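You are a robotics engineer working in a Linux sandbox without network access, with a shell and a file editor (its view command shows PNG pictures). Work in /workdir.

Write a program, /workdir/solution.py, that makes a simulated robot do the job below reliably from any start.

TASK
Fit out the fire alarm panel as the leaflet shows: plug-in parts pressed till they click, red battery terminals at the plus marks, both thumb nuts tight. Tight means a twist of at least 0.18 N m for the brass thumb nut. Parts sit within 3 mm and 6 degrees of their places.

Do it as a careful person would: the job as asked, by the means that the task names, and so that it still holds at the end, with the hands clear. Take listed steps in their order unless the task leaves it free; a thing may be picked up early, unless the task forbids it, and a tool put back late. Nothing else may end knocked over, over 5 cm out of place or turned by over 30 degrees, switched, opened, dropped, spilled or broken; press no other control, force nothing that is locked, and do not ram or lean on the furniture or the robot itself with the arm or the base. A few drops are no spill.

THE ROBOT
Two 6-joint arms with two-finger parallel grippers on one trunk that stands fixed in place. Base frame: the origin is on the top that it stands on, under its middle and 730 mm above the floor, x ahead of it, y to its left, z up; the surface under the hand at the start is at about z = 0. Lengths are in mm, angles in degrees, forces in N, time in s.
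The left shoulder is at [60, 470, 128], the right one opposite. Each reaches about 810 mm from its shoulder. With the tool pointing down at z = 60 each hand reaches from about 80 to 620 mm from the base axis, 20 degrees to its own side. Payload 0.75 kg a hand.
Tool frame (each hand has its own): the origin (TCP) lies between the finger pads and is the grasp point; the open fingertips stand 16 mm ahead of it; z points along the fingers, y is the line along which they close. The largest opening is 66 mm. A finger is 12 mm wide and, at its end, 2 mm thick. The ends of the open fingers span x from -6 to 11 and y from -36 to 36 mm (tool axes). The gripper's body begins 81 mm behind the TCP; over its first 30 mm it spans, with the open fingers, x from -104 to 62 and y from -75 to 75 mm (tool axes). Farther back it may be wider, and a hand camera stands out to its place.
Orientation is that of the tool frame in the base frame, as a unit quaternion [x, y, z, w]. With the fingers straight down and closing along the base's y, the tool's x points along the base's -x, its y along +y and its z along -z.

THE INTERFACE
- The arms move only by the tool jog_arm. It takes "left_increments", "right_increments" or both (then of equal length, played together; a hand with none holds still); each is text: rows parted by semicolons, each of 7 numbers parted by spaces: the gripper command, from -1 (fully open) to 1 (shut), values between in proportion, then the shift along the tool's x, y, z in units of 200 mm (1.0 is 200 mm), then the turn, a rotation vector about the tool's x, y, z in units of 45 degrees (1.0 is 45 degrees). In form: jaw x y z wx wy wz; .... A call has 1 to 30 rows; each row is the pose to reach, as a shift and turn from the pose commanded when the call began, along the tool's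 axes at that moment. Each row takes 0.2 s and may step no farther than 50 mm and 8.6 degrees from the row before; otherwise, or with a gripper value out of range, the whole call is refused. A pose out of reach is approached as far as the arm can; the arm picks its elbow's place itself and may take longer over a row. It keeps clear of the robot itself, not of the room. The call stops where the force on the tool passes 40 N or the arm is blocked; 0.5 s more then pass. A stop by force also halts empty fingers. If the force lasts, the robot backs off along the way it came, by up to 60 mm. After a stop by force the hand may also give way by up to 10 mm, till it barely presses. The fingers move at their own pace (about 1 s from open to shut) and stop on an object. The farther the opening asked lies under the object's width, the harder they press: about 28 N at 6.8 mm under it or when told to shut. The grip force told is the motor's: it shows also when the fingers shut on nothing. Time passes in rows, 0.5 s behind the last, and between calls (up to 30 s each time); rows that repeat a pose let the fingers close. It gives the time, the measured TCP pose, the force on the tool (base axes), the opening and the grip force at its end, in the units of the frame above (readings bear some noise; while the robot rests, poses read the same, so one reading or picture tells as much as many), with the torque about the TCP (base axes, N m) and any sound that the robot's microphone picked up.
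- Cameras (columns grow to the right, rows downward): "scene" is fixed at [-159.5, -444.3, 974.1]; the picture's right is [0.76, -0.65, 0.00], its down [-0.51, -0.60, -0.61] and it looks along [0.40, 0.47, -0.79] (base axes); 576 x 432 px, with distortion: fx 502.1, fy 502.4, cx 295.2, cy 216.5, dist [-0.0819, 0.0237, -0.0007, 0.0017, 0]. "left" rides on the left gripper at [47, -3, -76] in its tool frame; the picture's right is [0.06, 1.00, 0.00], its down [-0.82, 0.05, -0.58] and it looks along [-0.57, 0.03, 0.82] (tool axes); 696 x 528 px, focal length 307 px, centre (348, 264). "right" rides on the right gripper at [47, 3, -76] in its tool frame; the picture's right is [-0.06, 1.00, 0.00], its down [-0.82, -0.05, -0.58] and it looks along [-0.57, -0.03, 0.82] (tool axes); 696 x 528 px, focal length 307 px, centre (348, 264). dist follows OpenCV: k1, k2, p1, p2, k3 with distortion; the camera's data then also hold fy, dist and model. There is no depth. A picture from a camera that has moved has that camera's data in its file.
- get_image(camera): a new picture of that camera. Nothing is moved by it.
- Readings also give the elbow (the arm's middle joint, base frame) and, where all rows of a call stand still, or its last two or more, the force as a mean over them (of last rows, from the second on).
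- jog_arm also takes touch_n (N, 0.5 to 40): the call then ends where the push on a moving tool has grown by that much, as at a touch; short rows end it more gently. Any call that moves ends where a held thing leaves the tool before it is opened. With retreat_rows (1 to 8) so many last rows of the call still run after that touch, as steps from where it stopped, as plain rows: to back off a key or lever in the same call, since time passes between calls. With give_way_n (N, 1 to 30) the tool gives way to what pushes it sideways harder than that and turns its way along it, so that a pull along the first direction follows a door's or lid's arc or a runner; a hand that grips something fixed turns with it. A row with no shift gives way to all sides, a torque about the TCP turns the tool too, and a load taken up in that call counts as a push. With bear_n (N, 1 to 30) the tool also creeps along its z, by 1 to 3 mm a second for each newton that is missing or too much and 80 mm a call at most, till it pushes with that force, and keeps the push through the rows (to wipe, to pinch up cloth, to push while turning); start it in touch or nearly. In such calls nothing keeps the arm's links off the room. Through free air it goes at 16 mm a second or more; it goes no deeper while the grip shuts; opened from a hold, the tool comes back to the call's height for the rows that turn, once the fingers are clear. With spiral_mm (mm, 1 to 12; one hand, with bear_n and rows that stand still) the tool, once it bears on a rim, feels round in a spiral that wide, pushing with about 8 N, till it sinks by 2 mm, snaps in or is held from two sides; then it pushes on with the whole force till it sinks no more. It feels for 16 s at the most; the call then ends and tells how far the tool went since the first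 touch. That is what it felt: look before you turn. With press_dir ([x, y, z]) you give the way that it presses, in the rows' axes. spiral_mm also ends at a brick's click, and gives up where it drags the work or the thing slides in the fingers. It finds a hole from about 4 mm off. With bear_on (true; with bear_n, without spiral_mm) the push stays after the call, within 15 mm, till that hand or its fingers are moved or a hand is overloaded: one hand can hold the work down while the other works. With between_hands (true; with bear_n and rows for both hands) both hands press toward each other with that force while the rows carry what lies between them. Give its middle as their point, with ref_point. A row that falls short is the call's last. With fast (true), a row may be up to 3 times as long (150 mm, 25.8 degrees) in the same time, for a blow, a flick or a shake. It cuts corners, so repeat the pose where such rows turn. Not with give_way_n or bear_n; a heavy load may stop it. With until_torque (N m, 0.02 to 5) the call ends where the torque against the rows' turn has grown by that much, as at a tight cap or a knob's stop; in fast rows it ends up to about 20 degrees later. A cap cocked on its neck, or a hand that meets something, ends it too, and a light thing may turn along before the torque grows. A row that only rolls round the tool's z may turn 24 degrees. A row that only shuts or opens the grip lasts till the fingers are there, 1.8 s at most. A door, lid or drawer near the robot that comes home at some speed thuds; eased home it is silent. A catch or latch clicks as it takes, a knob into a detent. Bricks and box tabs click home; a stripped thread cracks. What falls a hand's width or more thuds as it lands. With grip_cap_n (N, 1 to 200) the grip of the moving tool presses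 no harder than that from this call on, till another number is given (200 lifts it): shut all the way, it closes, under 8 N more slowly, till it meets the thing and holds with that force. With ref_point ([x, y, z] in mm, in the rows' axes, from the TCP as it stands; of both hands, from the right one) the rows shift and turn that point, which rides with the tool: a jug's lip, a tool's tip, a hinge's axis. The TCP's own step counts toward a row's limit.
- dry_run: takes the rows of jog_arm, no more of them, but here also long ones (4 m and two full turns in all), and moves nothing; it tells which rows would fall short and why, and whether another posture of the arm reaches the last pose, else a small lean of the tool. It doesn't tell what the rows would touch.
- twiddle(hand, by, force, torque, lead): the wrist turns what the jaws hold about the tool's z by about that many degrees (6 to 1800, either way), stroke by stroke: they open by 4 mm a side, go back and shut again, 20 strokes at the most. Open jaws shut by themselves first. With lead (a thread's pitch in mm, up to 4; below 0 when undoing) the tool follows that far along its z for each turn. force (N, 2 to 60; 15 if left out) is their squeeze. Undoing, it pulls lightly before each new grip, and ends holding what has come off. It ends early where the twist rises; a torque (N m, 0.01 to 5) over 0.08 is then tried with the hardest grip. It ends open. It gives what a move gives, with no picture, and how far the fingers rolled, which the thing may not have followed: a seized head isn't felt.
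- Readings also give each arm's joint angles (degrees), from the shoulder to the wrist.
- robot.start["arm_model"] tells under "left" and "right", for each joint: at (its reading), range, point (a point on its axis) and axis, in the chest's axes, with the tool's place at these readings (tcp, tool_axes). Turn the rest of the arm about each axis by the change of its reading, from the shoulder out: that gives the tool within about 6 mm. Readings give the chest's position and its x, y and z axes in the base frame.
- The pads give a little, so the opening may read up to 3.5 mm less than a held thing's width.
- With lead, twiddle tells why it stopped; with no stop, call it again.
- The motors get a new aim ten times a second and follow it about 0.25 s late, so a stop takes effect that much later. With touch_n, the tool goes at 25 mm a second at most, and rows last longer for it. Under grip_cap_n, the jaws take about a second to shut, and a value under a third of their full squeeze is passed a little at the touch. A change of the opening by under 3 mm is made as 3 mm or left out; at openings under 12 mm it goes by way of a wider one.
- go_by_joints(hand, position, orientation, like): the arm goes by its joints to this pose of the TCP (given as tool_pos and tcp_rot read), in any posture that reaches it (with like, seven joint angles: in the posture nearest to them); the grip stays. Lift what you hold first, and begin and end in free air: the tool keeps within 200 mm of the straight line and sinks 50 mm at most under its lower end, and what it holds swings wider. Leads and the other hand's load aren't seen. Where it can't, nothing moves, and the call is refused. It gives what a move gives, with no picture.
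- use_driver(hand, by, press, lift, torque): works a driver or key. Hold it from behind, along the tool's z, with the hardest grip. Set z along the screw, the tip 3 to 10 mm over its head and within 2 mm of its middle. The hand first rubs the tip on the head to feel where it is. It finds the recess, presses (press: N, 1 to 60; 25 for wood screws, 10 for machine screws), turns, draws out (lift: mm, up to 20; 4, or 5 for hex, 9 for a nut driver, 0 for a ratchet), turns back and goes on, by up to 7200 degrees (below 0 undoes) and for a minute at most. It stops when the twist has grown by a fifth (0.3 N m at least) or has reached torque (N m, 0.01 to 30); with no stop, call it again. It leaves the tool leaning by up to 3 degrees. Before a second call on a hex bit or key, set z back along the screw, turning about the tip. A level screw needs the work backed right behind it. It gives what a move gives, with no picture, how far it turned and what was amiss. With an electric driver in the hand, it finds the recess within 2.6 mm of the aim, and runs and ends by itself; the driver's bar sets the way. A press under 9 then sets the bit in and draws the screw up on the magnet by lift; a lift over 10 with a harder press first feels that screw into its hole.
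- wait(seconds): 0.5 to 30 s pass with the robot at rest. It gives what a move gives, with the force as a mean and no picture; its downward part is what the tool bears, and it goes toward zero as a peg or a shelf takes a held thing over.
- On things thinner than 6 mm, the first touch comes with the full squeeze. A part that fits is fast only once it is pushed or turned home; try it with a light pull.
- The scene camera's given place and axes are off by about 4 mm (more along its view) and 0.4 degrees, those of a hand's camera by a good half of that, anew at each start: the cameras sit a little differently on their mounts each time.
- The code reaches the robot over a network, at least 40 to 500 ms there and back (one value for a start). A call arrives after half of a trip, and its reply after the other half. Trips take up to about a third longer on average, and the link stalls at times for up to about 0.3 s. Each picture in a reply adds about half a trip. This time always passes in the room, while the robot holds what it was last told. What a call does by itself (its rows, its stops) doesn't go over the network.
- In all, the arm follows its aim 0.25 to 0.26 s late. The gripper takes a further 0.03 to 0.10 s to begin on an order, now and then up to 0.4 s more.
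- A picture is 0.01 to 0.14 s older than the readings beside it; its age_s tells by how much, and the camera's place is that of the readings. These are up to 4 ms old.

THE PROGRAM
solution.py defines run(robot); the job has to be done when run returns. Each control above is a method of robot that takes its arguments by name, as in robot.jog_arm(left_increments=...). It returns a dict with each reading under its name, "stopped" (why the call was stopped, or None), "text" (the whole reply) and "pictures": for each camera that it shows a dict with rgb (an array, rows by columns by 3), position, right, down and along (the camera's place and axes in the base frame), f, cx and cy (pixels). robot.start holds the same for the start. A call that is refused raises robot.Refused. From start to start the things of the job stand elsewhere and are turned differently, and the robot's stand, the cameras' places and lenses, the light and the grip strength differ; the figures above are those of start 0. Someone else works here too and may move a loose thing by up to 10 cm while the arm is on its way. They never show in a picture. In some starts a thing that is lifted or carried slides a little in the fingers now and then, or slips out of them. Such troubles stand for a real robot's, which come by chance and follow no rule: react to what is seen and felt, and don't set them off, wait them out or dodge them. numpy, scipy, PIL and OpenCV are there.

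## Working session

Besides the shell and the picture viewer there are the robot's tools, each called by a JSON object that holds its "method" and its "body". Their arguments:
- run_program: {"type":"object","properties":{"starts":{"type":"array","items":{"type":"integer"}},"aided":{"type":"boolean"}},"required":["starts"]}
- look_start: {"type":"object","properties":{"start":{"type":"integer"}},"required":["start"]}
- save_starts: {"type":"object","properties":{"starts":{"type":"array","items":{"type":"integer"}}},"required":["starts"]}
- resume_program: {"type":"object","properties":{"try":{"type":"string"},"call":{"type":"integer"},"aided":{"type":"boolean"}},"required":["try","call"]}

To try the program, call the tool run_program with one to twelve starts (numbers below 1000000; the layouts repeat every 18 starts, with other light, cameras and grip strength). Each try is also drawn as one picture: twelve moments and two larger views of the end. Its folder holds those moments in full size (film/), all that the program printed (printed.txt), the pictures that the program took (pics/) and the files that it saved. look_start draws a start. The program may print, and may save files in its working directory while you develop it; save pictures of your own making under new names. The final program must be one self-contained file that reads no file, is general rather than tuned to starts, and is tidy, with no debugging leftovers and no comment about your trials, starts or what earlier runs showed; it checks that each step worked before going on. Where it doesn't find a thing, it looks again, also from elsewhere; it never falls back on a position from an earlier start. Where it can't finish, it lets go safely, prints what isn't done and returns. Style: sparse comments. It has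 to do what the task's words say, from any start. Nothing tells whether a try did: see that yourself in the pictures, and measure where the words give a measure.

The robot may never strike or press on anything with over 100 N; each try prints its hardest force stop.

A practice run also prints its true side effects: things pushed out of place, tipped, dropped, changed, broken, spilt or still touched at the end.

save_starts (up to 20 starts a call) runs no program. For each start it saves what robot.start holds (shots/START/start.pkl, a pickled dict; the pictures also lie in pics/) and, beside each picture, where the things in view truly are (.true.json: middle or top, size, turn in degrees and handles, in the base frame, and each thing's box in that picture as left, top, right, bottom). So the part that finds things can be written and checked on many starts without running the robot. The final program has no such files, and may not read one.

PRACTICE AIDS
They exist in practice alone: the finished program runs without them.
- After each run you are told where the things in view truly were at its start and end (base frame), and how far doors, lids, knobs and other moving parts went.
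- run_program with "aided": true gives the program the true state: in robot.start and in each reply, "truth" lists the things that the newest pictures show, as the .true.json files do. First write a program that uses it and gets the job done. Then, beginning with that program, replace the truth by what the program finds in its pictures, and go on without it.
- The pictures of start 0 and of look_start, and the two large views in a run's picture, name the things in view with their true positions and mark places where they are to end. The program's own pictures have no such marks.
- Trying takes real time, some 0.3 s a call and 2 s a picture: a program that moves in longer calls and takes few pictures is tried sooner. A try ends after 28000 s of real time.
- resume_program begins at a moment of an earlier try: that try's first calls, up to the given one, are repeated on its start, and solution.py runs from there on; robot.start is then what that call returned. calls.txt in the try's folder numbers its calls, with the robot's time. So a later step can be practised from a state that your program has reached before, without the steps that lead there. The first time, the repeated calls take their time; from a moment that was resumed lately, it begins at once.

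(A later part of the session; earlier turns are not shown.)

View /tmp/a.png

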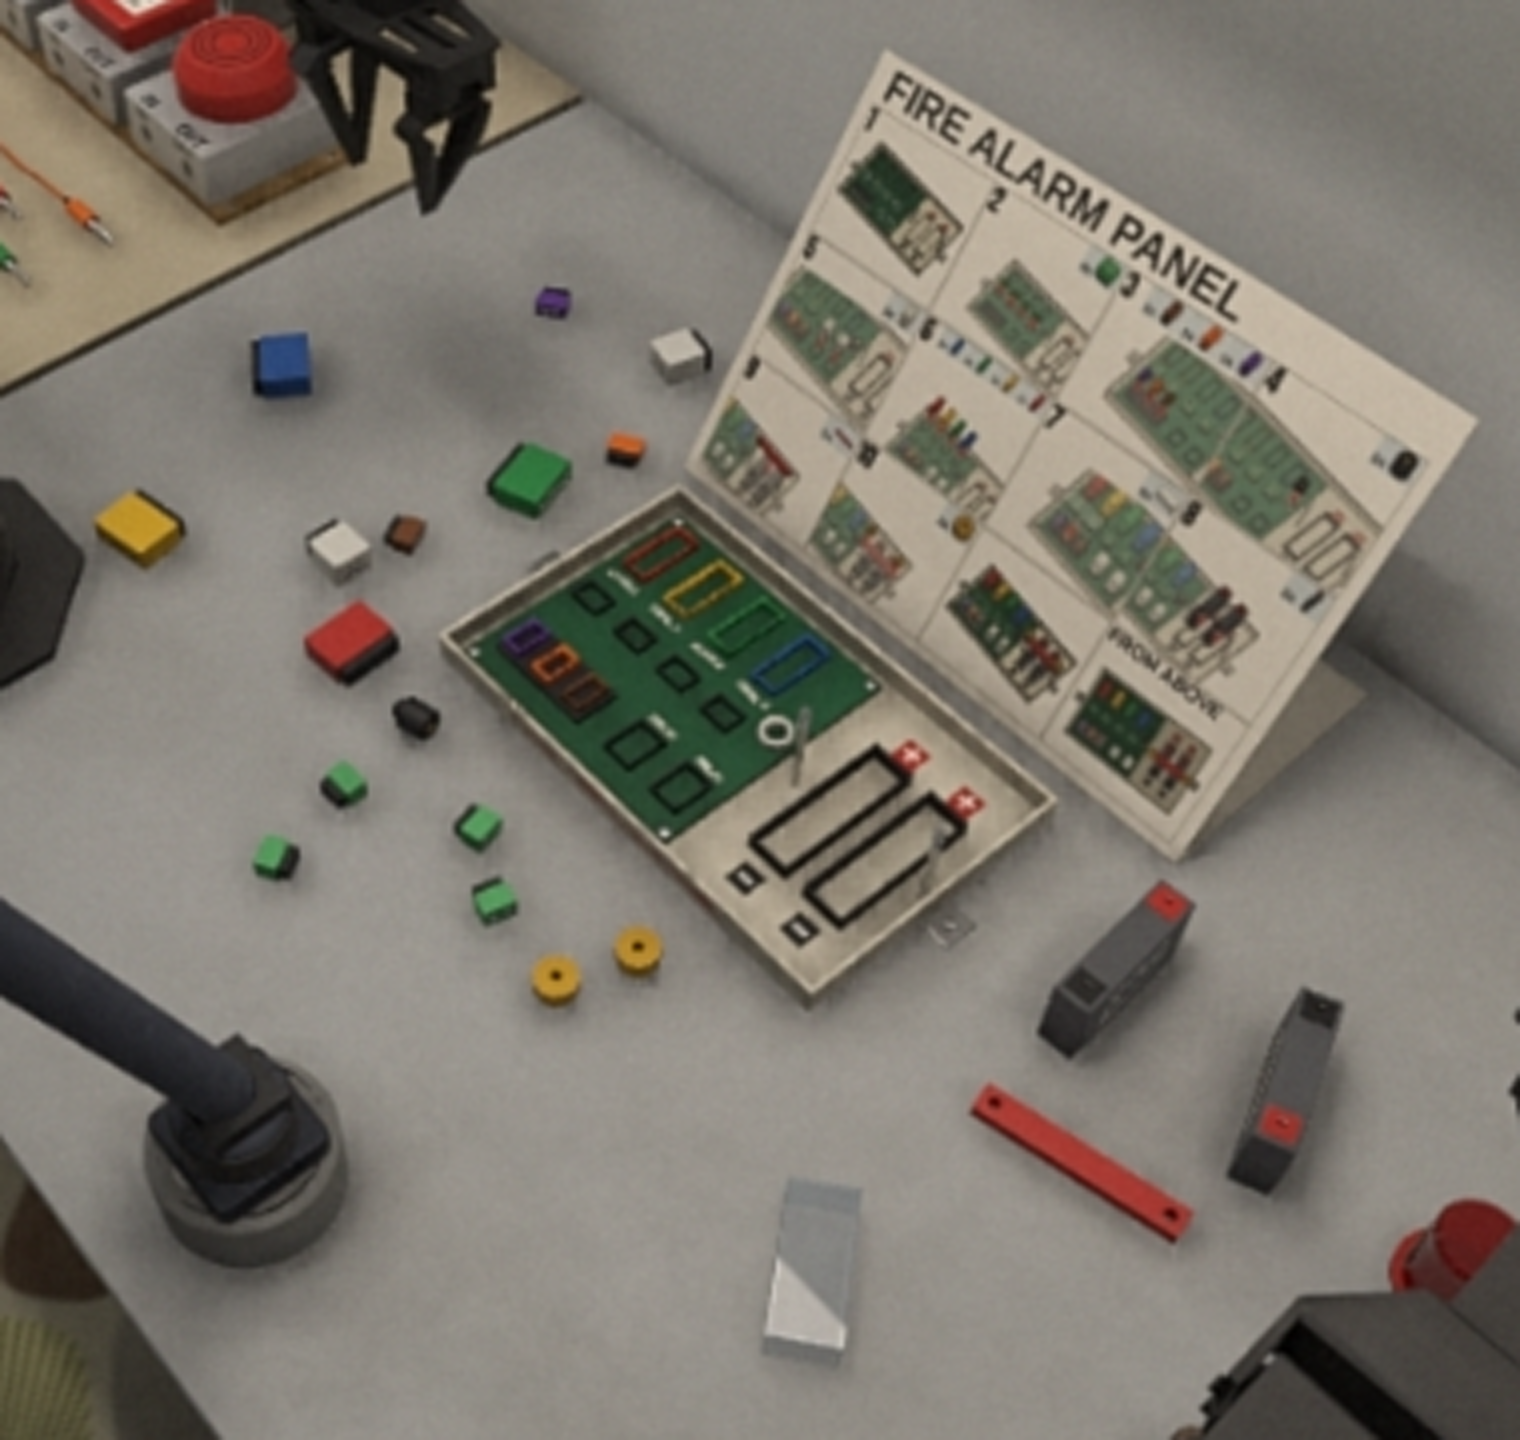

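View /tmp/m0.png

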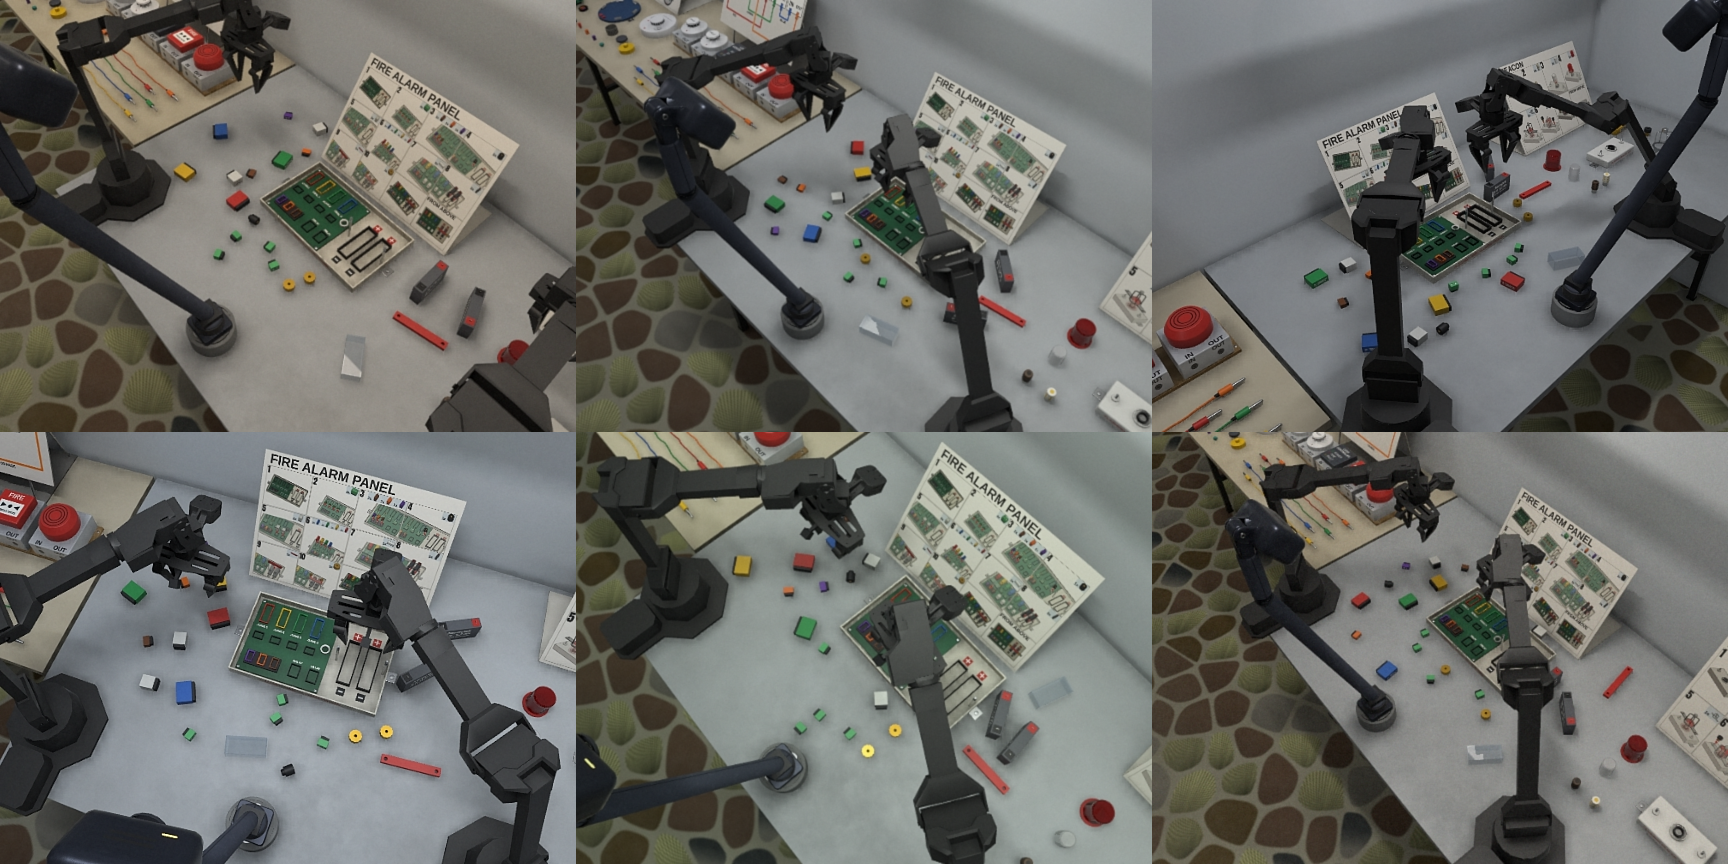

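View /tmp/m1.png

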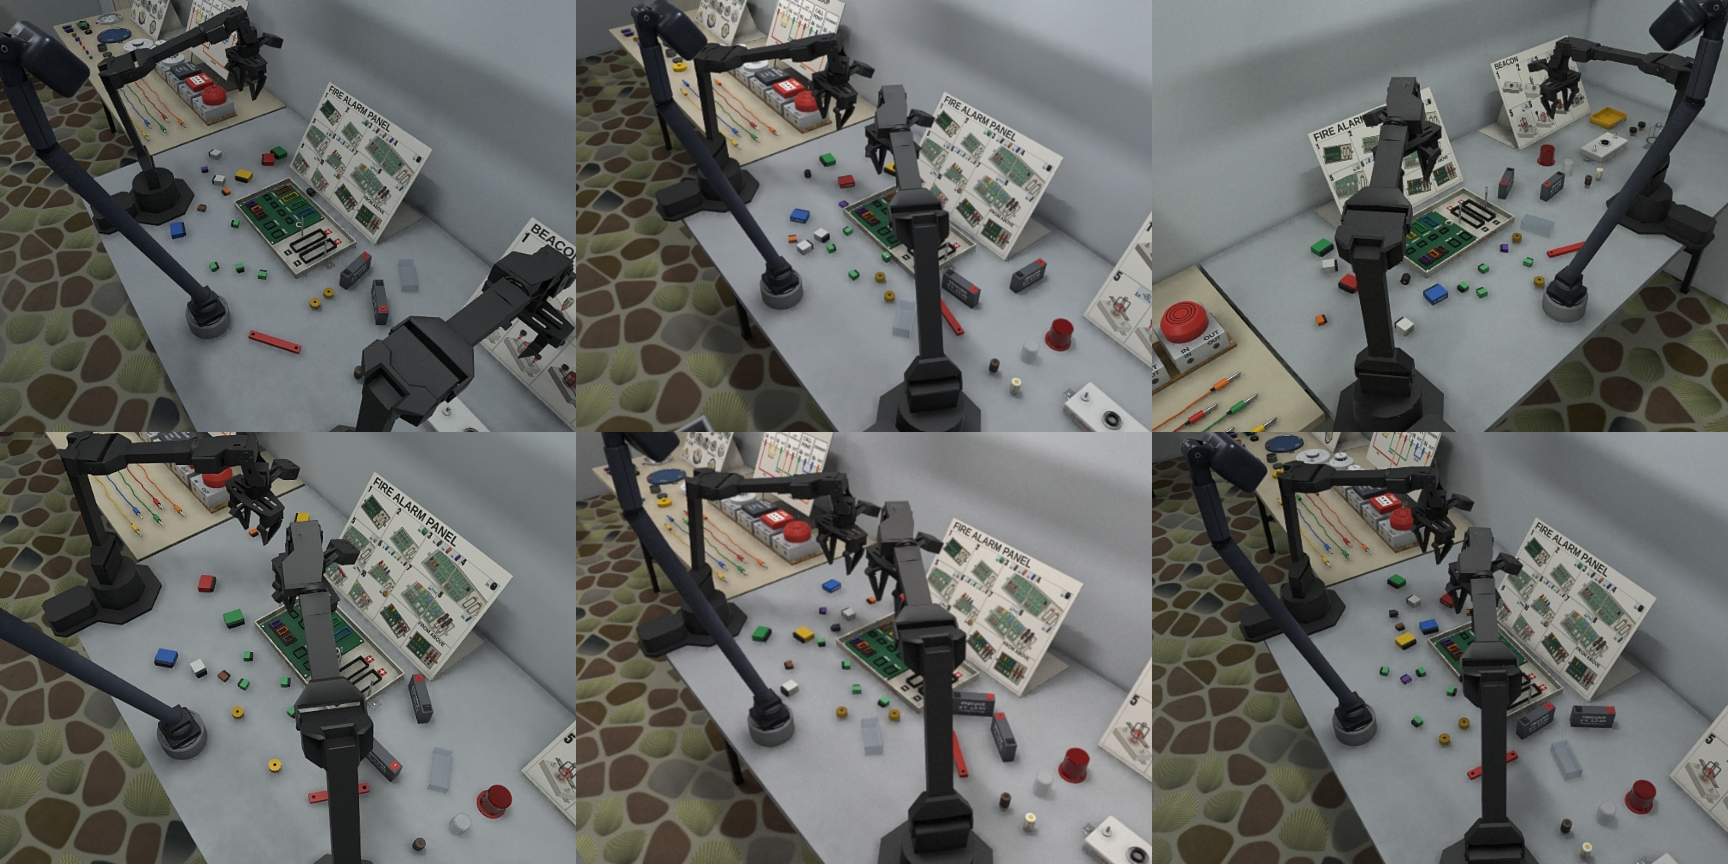

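View /tmp/m2.png

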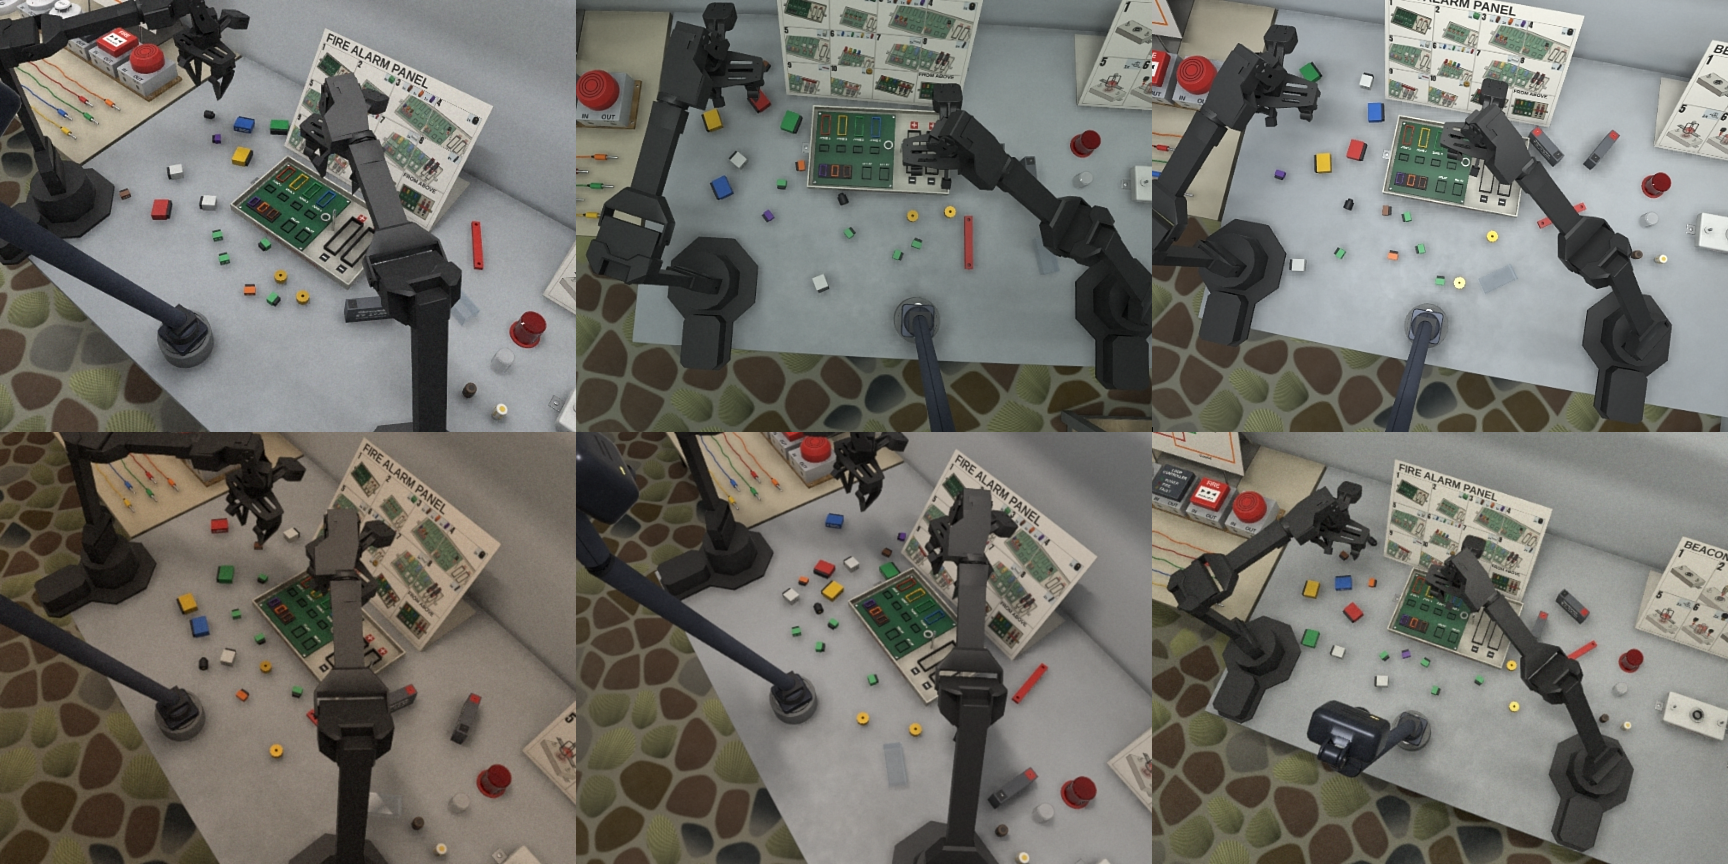

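```bash
cd /workdir; cat > /tmp/t.py <<'E'
import json,pickle,collections
import numpy as np
R=collections.defaultdict(list)
for i in range(18):
    d=pickle.load(open(f'shots/{i}/start.pkl','rb'))
    seen={}
    for c in ['scene','left','right']:
        for t in json.load(open(f'shots/{i}/pics/000_{c}.true.json'))['things']:
            seen[(t['name'],tuple(t['centre']))]=t
    print(i,d['left_tool_pos'],d['right_tool_pos'],d['pictures']['scene']['position'],d['pictures']['scene']['f'],d['pictures']['left']['f'],d['pictures']['right']['f'],d['pictures']['left']['rgb'].shape,len(seen), d['arm_model']['left']['point'][1], d['chest position'])
    for (n,c),t in seen.items(): R[n].append(t)
for n,l in R.items():
    c=np.array([t['centre'] for t in l])
    print(n,len(l),c.min(0),c.max(0),set((tuple(t['size']),t['tilt'],tuple(t['foot_top_z'])) for t in l), set(k for t in l for k in t))
E
python3 /tmp/t.py
```

```text
0 [374.9, 345.3, 262.5] [395.2, -469.0, 203.1] [-159.5 -444.3  974.1] 502.1 307.3 307.3 (528, 696, 3) 16 [60.0, 470.0, 0.0] [0.1, 0.1, 128.0]
1 [276.0, 221.3, 325.1] [288.2, -21.1, 240.2] [-359.8 -576.3 1144.7] 548.7 307.3 307.3 (528, 696, 3) 16 [60.0, 470.0, 0.0] [-0.3, 0.1, 128.1]
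2 [303.8, 180.1, 242.0] [287.2, -32.5, 263.5] [-438.6  822.4  905.9] 548.7 307.3 307.3 (528, 696, 3) 16 [60.0, 470.0, 0.0] [-0.0, 0.0, 128.3]
3 [347.2, 232.2, 242.3] [339.3, -97.4, 241.3] [ -88.1 -114.5 1116.3] 548.7 307.3 307.3 (528, 696, 3) 16 [60.0, 470.0, 0.0] [-0.0, 0.0, 128.1]
4 [343.5, 237.7, 242.3] [287.7, -25.7, 240.3] [  63.2 -203.6 1112.1] 525.0 307.3 307.3 (528, 696, 3) 16 [60.0, 470.0, 0.0] [0.1, 0.0, 128.1]
5 [332.8, 253.4, 271.5] [346.7, -65.7, 240.2] [-308.2 -659.  1244.1] 548.7 307.3 307.3 (528, 696, 3) 16 [60.0, 470.0, 0.0] [-0.1, 0.1, 128.1]
6 [363.3, 399.9, 311.6] [395.5, -469.1, 203.4] [-154.8 -591.6  914.1] 442.9 307.3 307.3 (528, 696, 3) 16 [60.0, 470.0, 0.0] [-0.1, -0.0, 128.0]
7 [292.5, 199.3, 290.3] [285.7, -43.3, 263.9] [-361.7 -846.2 1005.2] 548.7 307.3 307.3 (528, 696, 3) 16 [60.0, 470.0, 0.0] [0.1, -0.2, 128.2]
8 [271.2, 226.9, 324.5] [395.7, -469.4, 203.6] [-444.3  812.9  925.5] 548.7 307.3 307.3 (528, 696, 3) 16 [60.0, 470.0, 0.0] [-0.2, -0.1, 128.0]
9 [351.5, 225.7, 241.6] [287.9, -24.6, 240.4] [ -52.9 -484.1  954.9] 479.1 307.3 307.3 (528, 696, 3) 16 [60.0, 470.0, 0.0] [-0.1, -0.2, 128.1]
10 [313.9, 160.4, 241.8] [279.9, -71.6, 268.9] [-339.8 -815.1  909.7] 548.7 307.3 307.3 (528, 696, 3) 16 [60.0, 470.0, 0.0] [-0.1, 0.0, 128.1]
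11 [347.8, 231.3, 242.1] [287.7, -23.3, 240.5] [-236.4 -793.7 1025.2] 548.7 307.3 307.3 (528, 696, 3) 16 [60.0, 470.0, 0.0] [-0.1, -0.1, 128.2]
12 [376.2, 283.6, 242.4] [341.3, -89.2, 240.5] [-200.7 -441.6  947.3] 535.3 307.3 307.3 (528, 696, 3) 16 [60.0, 470.0, 0.0] [0.0, 0.1, 128.1]
13 [405.4, 374.9, 272.8] [289.2, -7.7, 240.0] [  61.5  101.7 1111.7] 480.5 307.3 307.3 (528, 696, 3) 16 [60.0, 470.0, 0.0] [0.1, 0.0, 127.9]
14 [359.4, 320.8, 295.9] [349.9, -48.2, 240.3] [  71.6  -36.5 1174.4] 486.9 307.3 307.3 (528, 696, 3) 16 [60.0, 470.0, 0.0] [0.1, -0.0, 127.9]
15 [313.5, 161.6, 241.6] [343.0, -85.0, 240.8] [ -56.4 -505.8  994. ] 506.5 307.3 307.3 (528, 696, 3) 16 [60.0, 470.0, 0.0] [-0.0, -0.0, 128.0]
16 [330.2, 256.4, 242.1] [350.7, -43.2, 242.4] [ -91.1 -456.   956.2] 468.9 307.3 307.3 (528, 696, 3) 16 [60.0, 470.0, 0.0] [0.1, 0.1, 128.0]
17 [311.4, 279.2, 266.6] [288.6, -16.6, 240.3] [-190.3 -172.2 1427.7] 548.7 307.3 307.3 (528, 696, 3) 16 [60.0, 470.0, 0.0] [0.1, -0.2, 127.9]
standby battery 36 [ 270. -410.   29.] [545. -93.  29.] {((24.0, 97.0, 57.0), 0, (0.0, 57.0))} {'box', 'foot_top_z', 'size', 'name', 'yaw', 'centre', 'tilt'}
red clamp bar 18 [  97. -348.    5.] [ 562. -116.    5.] {((123.0, 18.0, 10.0), 0, (0.0, 10.0))} {'box', 'foot_top_z', 'size', 'name', 'yaw', 'centre', 'tilt'}
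red zone module 18 [158.  26.   9.] [553. 443.   9.] {((18.0, 46.0, 40.0), 90, (0.0, 18.0))} {'box', 'foot_top_z', 'size', 'name', 'yaw', 'centre', 'tilt'}
green terminal plug 72 [  79. -122.    8.] [353. 327.  11.] {((21.0, 15.0, 21.0), 90, (0.0, 15.0)), ((21.0, 15.0, 21.0), 0, (0.0, 21.0))} {'box', 'foot_top_z', 'size', 'name', 'yaw', 'centre', 'tilt'}
yellow zone module 18 [160. 199.   9.] [617. 510.   9.] {((18.0, 46.0, 40.0), 90, (0.0, 18.0))} {'box', 'foot_top_z', 'size', 'name', 'yaw', 'centre', 'tilt'}
green zone module 18 [145. 194.   9.] [566. 455.   9.] {((18.0, 46.0, 40.0), 90, (0.0, 18.0))} {'box', 'foot_top_z', 'size', 'name', 'yaw', 'centre', 'tilt'}
blue zone module 18 [57. 94.  9.] [512. 490.   9.] {((18.0, 46.0, 40.0), 90, (0.0, 18.0))} {'box', 'foot_top_z', 'size', 'name', 'yaw', 'centre', 'tilt'}
purple fuse 17 [122. -55.   6.] [574. 519.   6.] {((12.0, 23.0, 21.0), 90, (0.0, 12.0))} {'box', 'foot_top_z', 'size', 'name', 'yaw', 'centre', 'tilt'}
orange fuse 18 [103. -29.   6.] [492. 451.   6.] {((12.0, 23.0, 21.0), 90, (0.0, 12.0))} {'box', 'foot_top_z', 'size', 'name', 'yaw', 'centre', 'tilt'}
brown fuse 17 [144.  82.   6.] [592. 397.   6.] {((12.0, 23.0, 21.0), 90, (0.0, 12.0))} {'box', 'foot_top_z', 'size', 'name', 'yaw', 'centre', 'tilt'}
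white relay 36 [ 69. -75.  11.] [586. 570.  11.] {((21.0, 28.0, 36.0), 90, (0.0, 21.0))} {'box', 'foot_top_z', 'size', 'name', 'yaw', 'centre', 'tilt'}
black buzzer 2 [107.  88.  11.] [392. 250.  11.] {((22.0, 22.0, 26.0), 91, (0.0, 22.0))} {'box', 'foot_top_z', 'size', 'name', 'yaw', 'centre', 'tilt'}
```

```bash
mkdir -p /workdir/dev; cd /workdir; cat > dev/util.py <<'E'
import numpy as np, cv2, json, pickle
def ray(p,uv):
    uv=np.asarray(uv,float).reshape(-1,1,2)
    K=np.array([[p['f'],0,p['cx']],[0,p.get('fy',p['f']),p['cy']],[0,0,1]])
    n=cv2.undistortPoints(uv,K,np.array(p.get('dist',[0]*5),float)).reshape(-1,2)
    return n[:,:1]*np.array(p['right'])+n[:,1:]*np.array(p['down'])+np.array(p['along'])
def onz(p,uv,z):
    d=ray(p,uv); o=np.array(p['position'])
    return o+d*((z-o[2])/d[:,2:])
E
python3 -c "
import sys; sys.path.insert(0,'dev')
from util import *
p=pickle.load(open('shots/0/start.pkl','rb'))['pictures']['scene']
b=onz(p,[(322,157),(445,254.5)],0); print(b,np.linalg.norm(b[0]-b[1]))
for z in (180,200,220,240,260):
    t=onz(p,[(371.5,52.5),(519,145)],z); print(z,t.round(),np.linalg.norm(t[0]-t[1]))
print(onz(p,np.array([(440,637),(680,487),(1057,800),(810,992)])/4+(150,40),20))
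"
```

```text
[[ 519.00180245  242.77785176    0.        ]
 [ 525.25912698 -178.23820605    0.        ]] 421.06255478705435
180 [[ 765.  324.  180.]
 [ 766. -147.  180.]] 470.4705233277513
200 [[ 741.  305.  200.]
 [ 743. -154.  200.]] 458.6213727591138
220 [[ 718.  285.  220.]
 [ 719. -162.  220.]] 446.77222219047644
240 [[ 695.  266.  240.]
 [ 696. -169.  240.]] 434.9230716218389
260 [[ 671.  246.  260.]
 [ 673. -177.  260.]] 423.0739210532014
[[ 289.84483378  219.77151068   20.        ]
 [ 489.28820241  219.11692      20.        ]
 [ 487.95568396 -110.49468208   20.        ]
 [ 288.79875465 -108.48000094   20.        ]]
```

```bash
cd /workdir; cat > dev/base.py <<'E'
import numpy as np, cv2, pickle, time
from scipy.spatial.transform import Rotation as Rot
DOWN=np.diag([-1.,1,-1])
def rot(axis,deg):
    a=np.array({'x':[1,0,0],'y':[0,1,0],'z':[0,0,1]}[axis] if isinstance(axis,str) else axis,float)
    return Rot.from_rotvec(a/np.linalg.norm(a)*np.radians(deg)).as_matrix()
class Hand:
    def __init__(s,robot,side):
        s.robot,s.side=robot,side; s.read(robot.start); s.cp,s.cR=s.p.copy(),s.R.copy(); s.g=-1
    def read(s,r):
        s.r=r; s.p=np.array(r[s.side+'_tool_pos'],float); s.R=Rot.from_quat(r[s.side+'_tcp_rot']).as_matrix()
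        s.F=np.array(r[s.side+'_contact_force']); s.gap=r[s.side+'_finger_gap']; s.q=np.array(r[s.side+'_joint angles'])
    def rows(s,p,R,g,step=30,dstep=8,hold=0):
        d=s.cR.T@(p-s.cp); w=Rot.from_matrix(s.cR.T@R).as_rotvec(degrees=True)
        n=int(max(1,np.ceil(np.linalg.norm(d)/step),np.ceil(np.linalg.norm(w)/dstep)))
        ts=list(np.arange(1,n+1)/n)+[1]*hold
        return '; '.join(' '.join('%.5f'%v for v in [g,*(d*t/200),*(w*t/45)]) for t in ts)
    def move(s,p=None,R=None,g=None,step=30,dstep=8,hold=0,**kw):
        p=s.cp if p is None else np.array(p,float); R=s.cR if R is None else R
        if g is not None: s.g=g
        r=s.robot.jog_arm(**{s.side+'_increments':s.rows(p,R,s.g,step,dstep,hold)},**kw)
        s.read(r); s.cp,s.cR=p.copy(),R.copy()
        print(s.side,'t',r['time_s'],'cmd',p.round(1),'err',(s.p-p).round(1),Rot.from_matrix(s.R@R.T).as_rotvec(degrees=True).round(1),'F',s.F,'gap',s.gap,'q',s.q,r['stopped'],list(r['pictures']))
        return r
    def look(s):
        r=s.robot.get_image(camera=s.side); return r['pictures'][s.side]
E
cat dev/base.py > solution.py; cat >> solution.py <<'E'
def run(robot):
    L=Hand(robot,'left'); Rr=Hand(robot,'right')
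    R=rot('y',-25)@DOWN
    n=np.array([-.866,0,.5]); up=np.array([.5,0,.866])
    first=True
    for v,y in [(195,190),(195,90),(195,-10),(195,-100),(110,-100),(110,-10),(110,90),(110,190)]:
        c=np.array([521,y,0])+up*v+n*150
        r=L.move(c-R@np.array([47,0,-76]),R,hold=1)
        if first: print(r['text']); print(r.keys())
        r=robot.get_image(camera='left')
        if first: print(r['text']); print(r.keys()); print(r.get('truth'))
        first=False
    for y in (150,50,-50):
        L.move([390,y,130],DOWN,hold=1); L.look()
    R=rot('y',35)@DOWN
    for y in (-50,50,150):
        L.move([330,y,130],R,hold=1); L.look()
E
```

```text
(no output)
```

{"method": "run_program", "body": {"starts": [0], "aided": true}}

```text
start 0: the program ran to its end; ended at 36 s after 28 calls; force stops 0; side effects: none; picture: runs/003_start0/film.png
truly, at the start (base frame, mm): standby battery middle [426.0, -213.0, 29.0], turned -86.0 degrees; standby battery middle [438.0, -320.0, 29.0], turned 113.0 degrees; red clamp bar middle [335.0, -273.0, 5.0], turned -78.0 degrees; red zone module middle [250.0, 251.0, 9.0], turned -86.0 degrees; green terminal plug middle [123.0, 151.0, 8.0], turned -147.0 degrees; yellow zone module middle [202.0, 421.0, 9.0], turned 10.0 degrees; green terminal plug middle [225.0, 95.0, 8.0], turned 14.0 degrees; green zone module middle [424.0, 292.0, 9.0], turned 109.0 degrees; green terminal plug middle [182.0, 168.0, 8.0], turned 94.0 degrees; blue zone module middle [361.0, 490.0, 9.0], turned 147.0 degrees; green terminal plug middle [201.0, 49.0, 8.0], turned -13.0 degrees; purple fuse middle [553.0, 421.0, 6.0], turned 35.0 degrees; orange fuse middle [492.0, 272.0, 6.0], turned -148.0 degrees; brown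 fuse middle [333.0, 308.0, 6.0], turned 118.0 degrees; white relay middle [288.0, 320.0, 11.0], turned 90.0 degrees; white relay middle [582.0, 315.0, 11.0], turned -14.0 degrees
truly, at the end (base frame, mm): standby battery middle [426.0, -213.0, 29.0], turned -86.0 degrees; standby battery middle [438.0, -320.0, 29.0], turned 113.0 degrees; red clamp bar middle [335.0, -273.0, 5.0], turned -78.0 degrees; red zone module middle [250.0, 251.0, 9.0], turned -86.0 degrees; green terminal plug middle [123.0, 151.0, 8.0], turned -147.0 degrees; yellow zone module middle [202.0, 421.0, 9.0], turned 10.0 degrees; green terminal plug middle [225.0, 95.0, 8.0], turned 14.0 degrees; green zone module middle [424.0, 292.0, 9.0], turned 109.0 degrees; green terminal plug middle [182.0, 168.0, 8.0], turned 94.0 degrees; blue zone module middle [361.0, 490.0, 9.0], turned 147.0 degrees; green terminal plug middle [201.0, 49.0, 8.0], turned -13.0 degrees; purple fuse middle [553.0, 421.0, 6.0], turned 35.0 degrees; orange fuse middle [492.0, 272.0, 6.0], turned -148.0 degrees; brown fuse middle [333.0, 308.0, 6.0], turned 118.0 degrees; white relay middle [288.0, 320.0, 11.0], turned 90.0 degrees; white relay middle [582.0, 315.0, 11.0], turned -14.0 degrees
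 'foot_top_z': [0.0, 12.0]}, {'name': 'brown fuse', 'centre': [333.0, 308.0, 6.0], 'size': [12.0, 23.0, 21.0], 'yaw': 118.0, 'tilt': 90, 'foot_top_z': [0.0, 12.0]}, {'name': 'white relay', 'centre': [288.0, 320.0, 11.0], 'size': [21.0, 28.0, 36.0], 'yaw': 90.0, 'tilt': 90, 'foot_top_z': [0.0, 21.0]}, {'name': 'white relay', 'centre': [582.0, 315.0, 11.0], 'size': [21.0, 28.0, 36.0], 'yaw': -14.0, 'tilt': 90, 'foot_top_z': [0.0, 21.0]}]
left t 5.6 cmd [563.3  90.  194.9] err [-0.7 19.2 -2. ] [0.  0.2 0. ] F [-2.3  2.  -0.6] gap 66.0 q [ 40.8  52.4   0.   15.9 -15.9  92.4  37.4] None []
left t 7.3 cmd [563.3 -10.  194.9] err [ -0.2 119.2  -2.2] [-0.   0.2  0.2] F [-1.7  2.9 -0.1] gap 66.0 q [ 40.8  52.8   0.   15.2 -16.   92.6  37.4] None []
left t 9.1 cmd [ 563.3 -100.   194.9] err [-2.000e-01  2.087e+02 -2.400e+00] [0.  0.  0.4] F [-1.3  2.  -0.6] gap 66.0 q [ 40.8  53.2   0.   14.5 -16.   93.   37.5] None []
left t 11.7 cmd [ 520.8 -100.   121.2] err [ -3.3 208.2 -15.9] [1.  1.  0.1] F [ 4.1 -4.4 -0.8] gap 66.0 q [ 44.1  36.9   0.   61.5 -18.8  65.8  49.4] None []
left t 14.1 cmd [520.8 -10.  121.2] err [ -2.8 207.7 -12.1] [0.6 0.7 0. ] F [ 3.5 -3.6 -0.9] gap 66.0 q [ 36.1  24.4   0.   82.2 -17.8  55.1  43.9] None []
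left t 16.6 cmd [520.8  90.  121.2] err [ -2.1 205.8 -11.1] [0.2 0.8 0. ] F [ 4.  -1.  -0.6] gap 66.0 q [ 24.9  15.2   0.   96.3 -13.8  47.2  32.4] None []
left t 19.2 cmd [520.8 190.  121.2] err [ -1.5 205.2  -9.4] [-0.2  0.8 -0. ] F [ 3.2 -0.7  0.4] gap 66.0 q [ 11.1   9.8   0.  103.7  -6.3  42.9  14.8] None []
left t 21.9 cmd [390. 150. 130.] err [ -2.6 207.4  -4. ] [0.  0.1 0. ] F [ 3.  -1.6  0.4] gap 66.0 q [1.890e+01 9.000e-01 0.000e+00 1.088e+02 1.000e-01 7.040e+01 1.880e+01] None []
left t 24.6 cmd [390.  50. 130.] err [ -2.8 210.3  -1.1] [-0.1 -0.3  0. ] F [-1.5  1.2 -1.1] gap 66.0 q [32.7  8.1  0.  99.   0.  72.7 32.6] None []
left t 27.2 cmd [390. -50. 130.] err [ -3.2 209.9  -2.6] [ 0.1 -0.3 -0.2] F [-2.   2.7 -0.8] gap 66.0 q [43.6 19.6  0.  82.6 -0.3 77.6 43.4] None []
left t 30.0 cmd [330. -50. 130.] err [ -3.4 207.   -2.6] [ 0.2 -0.6 -0.2] F [-3.2  1.7 -0.3] gap 66.0 q [ 39.6  29.6   0.   73.4  21.6 104.   39.6] None []
left t 32.6 cmd [330.  50. 130.] err [ -0.7 205.3  -6.7] [ 0.1  0.4 -0. ] F [ 3.5 -2.1  0.4] gap 66.0 q [ 29.2  20.1   0.   90.   16.6 101.3  27.7] None []
left t 35.2 cmd [330. 150. 130.] err [ -0.3 205.3  -5. ] [-0.4  0.3 -0. ] F [ 3.2 -1.1 -0.3] gap 66.0 q [ 16.5  13.1   0.  100.2   9.8 100.7  15.1] None []
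```

```bash
cd /workdir; ls runs/003_start0 runs/003_start0/pics | head -70; head -c 3000 runs/003_start0/printed.txt; cat runs/003_start0/calls.txt | head -5 | cut -c1-300
```

```text
runs/003_start0:
calls.txt
film
film.png
pics
printed.txt
solution.py

runs/003_start0/pics:
000_left.json
000_left.png
000_right.json
000_right.png
000_scene.json
000_scene.png
002_left.json
002_left.png
005_left.json
005_left.png
007_left.json
007_left.png
009_left.json
009_left.png
012_left.json
012_left.png
014_left.json
014_left.png
016_left.json
016_left.png
019_left.json
019_left.png
021_left.json
021_left.png
024_left.json
024_left.png
026_left.json
026_left.png
029_left.json
029_left.png
031_left.json
031_left.png
034_left.json
034_left.png
left t 2.8 cmd [563.3 190.  194.9] err [-0.7  1.9 -0.3] [0.1 0.5 0.1] F [-3.2  2.1 -0.6] gap 66.0 q [ 33.6  30.8   0.   55.2 -13.9  73.9  35.2] None []
time_s: 2.8
left_tool_pos: [562.6, 191.9, 194.6]
left_tcp_rot: [-0.001, 0.977, 0.001, 0.212]
left_contact_force: [-3.2, 2.1, -0.6]
left_ft_torque: [0.01, 0.09, 0.01]
left_finger_gap: 66.0
left_gripper_force: 0.0
left_joint angles: [33.6, 30.8, 0.0, 55.2, -13.9, 73.9, 35.2]
left_elbow: [230.1, 357.0, 354.9]
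right_tool_pos: [395.0, -469.0, 203.2]
right_tcp_rot: [0.0, 1.0, 0.001, -0.008]
right_contact_force: [-1.1, 0.1, 0.0]
right_ft_torque: [-0.02, -0.07, -0.03]
right_finger_gap: 66.0
right_gripper_force: 0.1
right_joint angles: [0.1, -3.8, 0.0, 99.2, 0.1, 85.6, 0.1]
right_elbow: [100.0, -469.9, 430.9]
left joints allow a turn about the tool's z of: [210.0, -140.0]
chest position: [0.1, 0.1, 128.0]
chest axes: [[1.0, 0.0, 0.0], [0.0, 1.0, 0.0], [0.0, 0.0, 1.0]]
dict_keys(['stopped', 'text', 'time_s', 'left_tool_pos', 'left_tcp_rot', 'left_contact_force', 'left_ft_torque', 'left_finger_gap', 'left_gripper_force', 'left_joint angles', 'left_elbow', 'right_tool_pos', 'right_tcp_rot', 'right_contact_force', 'right_ft_torque', 'right_finger_gap', 'right_gripper_force', 'right_joint angles', 'right_elbow', "left joints allow a turn about the tool's z of", 'chest position', 'chest axes', 'truth', 'pictures'])
taken
dict_keys(['stopped', 'text', 'taken', 'truth', 'pictures'])
[{'name': 'standby battery', 'centre': [426.0, -213.0, 29.0], 'size': [24.0, 97.0, 57.0], 'yaw': -86.0, 'tilt': 0, 'foot_top_z': [0.0, 57.0]}, {'name': 'standby battery', 'centre': [438.0, -320.0, 29.0], 'size': [24.0, 97.0, 57.0], 'yaw': 113.0, 'tilt': 0, 'foot_top_z': [0.0, 57.0]}, {'name': 'red clamp bar', 'centre': [335.0, -273.0, 5.0], 'size': [123.0, 18.0, 10.0], 'yaw': -78.0, 'tilt': 0, 'foot_top_z': [0.0, 10.0]}, {'name': 'red zone module', 'centre': [250.0, 251.0, 9.0], 'size': [18.0, 46.0, 40.0], 'yaw': -86.0, 'tilt': 90, 'foot_top_z': [0.0, 18.0]}, {'name': 'green terminal plug', 'centre': [123.0, 151.0, 8.0], 'size': [21.0, 15.0, 21.0], 'yaw': -147.0, 'tilt': 90, 'foot_top_z': [0.0, 15.0]}, {'name': 'yellow zone module', 'centre': [202.0, 421.0, 9.0], 'size': [18.0, 46.0, 40.0], 'yaw': 10.0, 'tilt':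 90, 'foot_top_z': [0.0, 18.0]}, {'name': 'green terminal plug', 'centre': [225.0, 95.0, 8.0], 'size': [21.0, 15.0, 21.0], 'yaw': 14.0, 'tilt': 90, 'foot_top_z': [0.0, 15.0]}, {'name': 'green zone module', 'centre': [424.0, 292.0, 9.0], 'size': [18.0, 46.0, 40.0], 'yaw': 109.0, 'tilt': 90, 'foot_top_z': [0.0, 18.0]}, {'name': 'green terminal plug', 'centre': [182.0, 168.0, 8.0], 'size': [21.0, 15.0, 21.0], 'yaw': 94.0, 'tilt': 90, 'foot_top_z': [0.0, 15.0]}, {'name': 'blue zone module', 'centre': [361.0, 490.0, 9.0], 'size': [18.0, 46.0, 40.0], 'yaw': 147.0, 'tilt': 90, 'foot_top_z': [0.0, 18.0]}, {'name': 'green terminal plug', 'centre': [201.0, 49.0, 8.0], 'size': [21.0, 15.0, 21.0], 'yaw': -13.0, 'tilt': 90, 'foot_top_z': [0.01 2.8 s jog_arm
2 3.4 s get_image
3 5.6 s jog_arm
4 6.0 s get_image
5 7.3 s jog_arm
```

View /workdir/runs/003_start0/film.png

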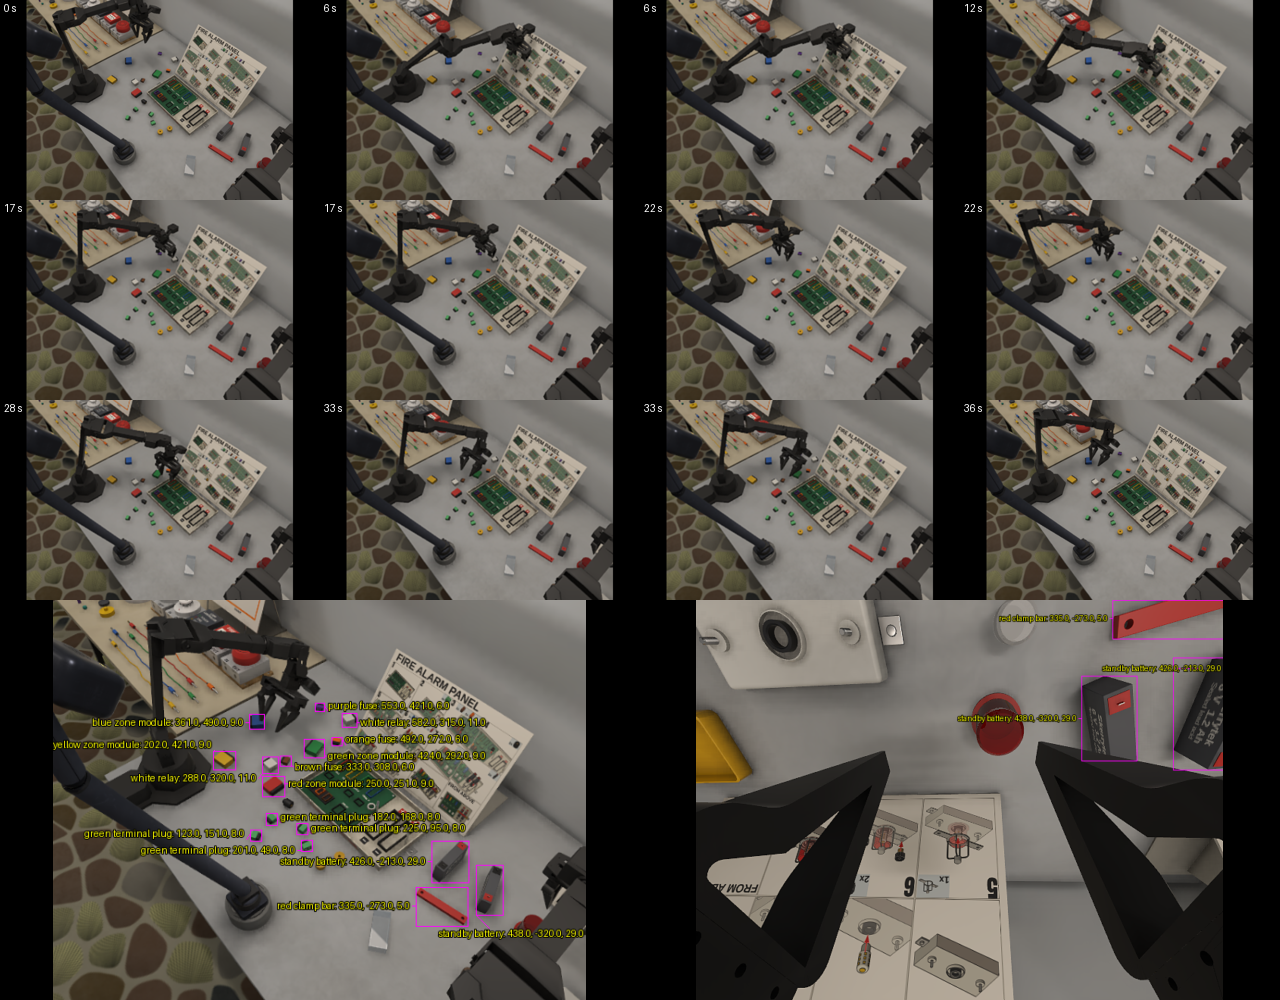

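```bash
cd /workdir; cat > dev/mont.py <<'E'
import sys,cv2,numpy as np
# mont.py out cols scale [r] [crop x0,y0,x1,y1] files...
out,cols,sc=sys.argv[1],int(sys.argv[2]),float(sys.argv[3]); a=sys.argv[4:]
r=False;crop=None
if a[0]=='r': r=True;a=a[1:]
if a[0]=='crop': crop=[int(v) for v in a[1].split(',')];a=a[2:]
ims=[]
for f in a:
    im=cv2.imread(f)
    if crop: im=im[crop[1]:crop[3],crop[0]:crop[2]]
    if r: im=im[::-1,::-1]
    im=cv2.resize(im,None,fx=sc,fy=sc,interpolation=cv2.INTER_CUBIC if sc>1 else cv2.INTER_AREA)
    cv2.putText(im,f.split('/')[-1][:-4],(3,12),0,.42,(0,255,255),1)
    ims.append(im)
h=max(i.shape[0] for i in ims);w=max(i.shape[1] for i in ims)
ims=[cv2.copyMakeBorder(i,0,h-i.shape[0],0,w-i.shape[1],0) for i in ims]
while len(ims)%cols: ims.append(ims[0]*0)
cv2.imwrite(out,np.vstack([np.hstack(ims[i:i+cols]) for i in range(0,len(ims),cols)]))
E
cd runs/003_start0/pics; python3 /workdir/dev/mont.py /tmp/a.png 2 1.3 r 002_left.png 007_left.png 012_left.png 014_left.png
```

```text
(no output)
```

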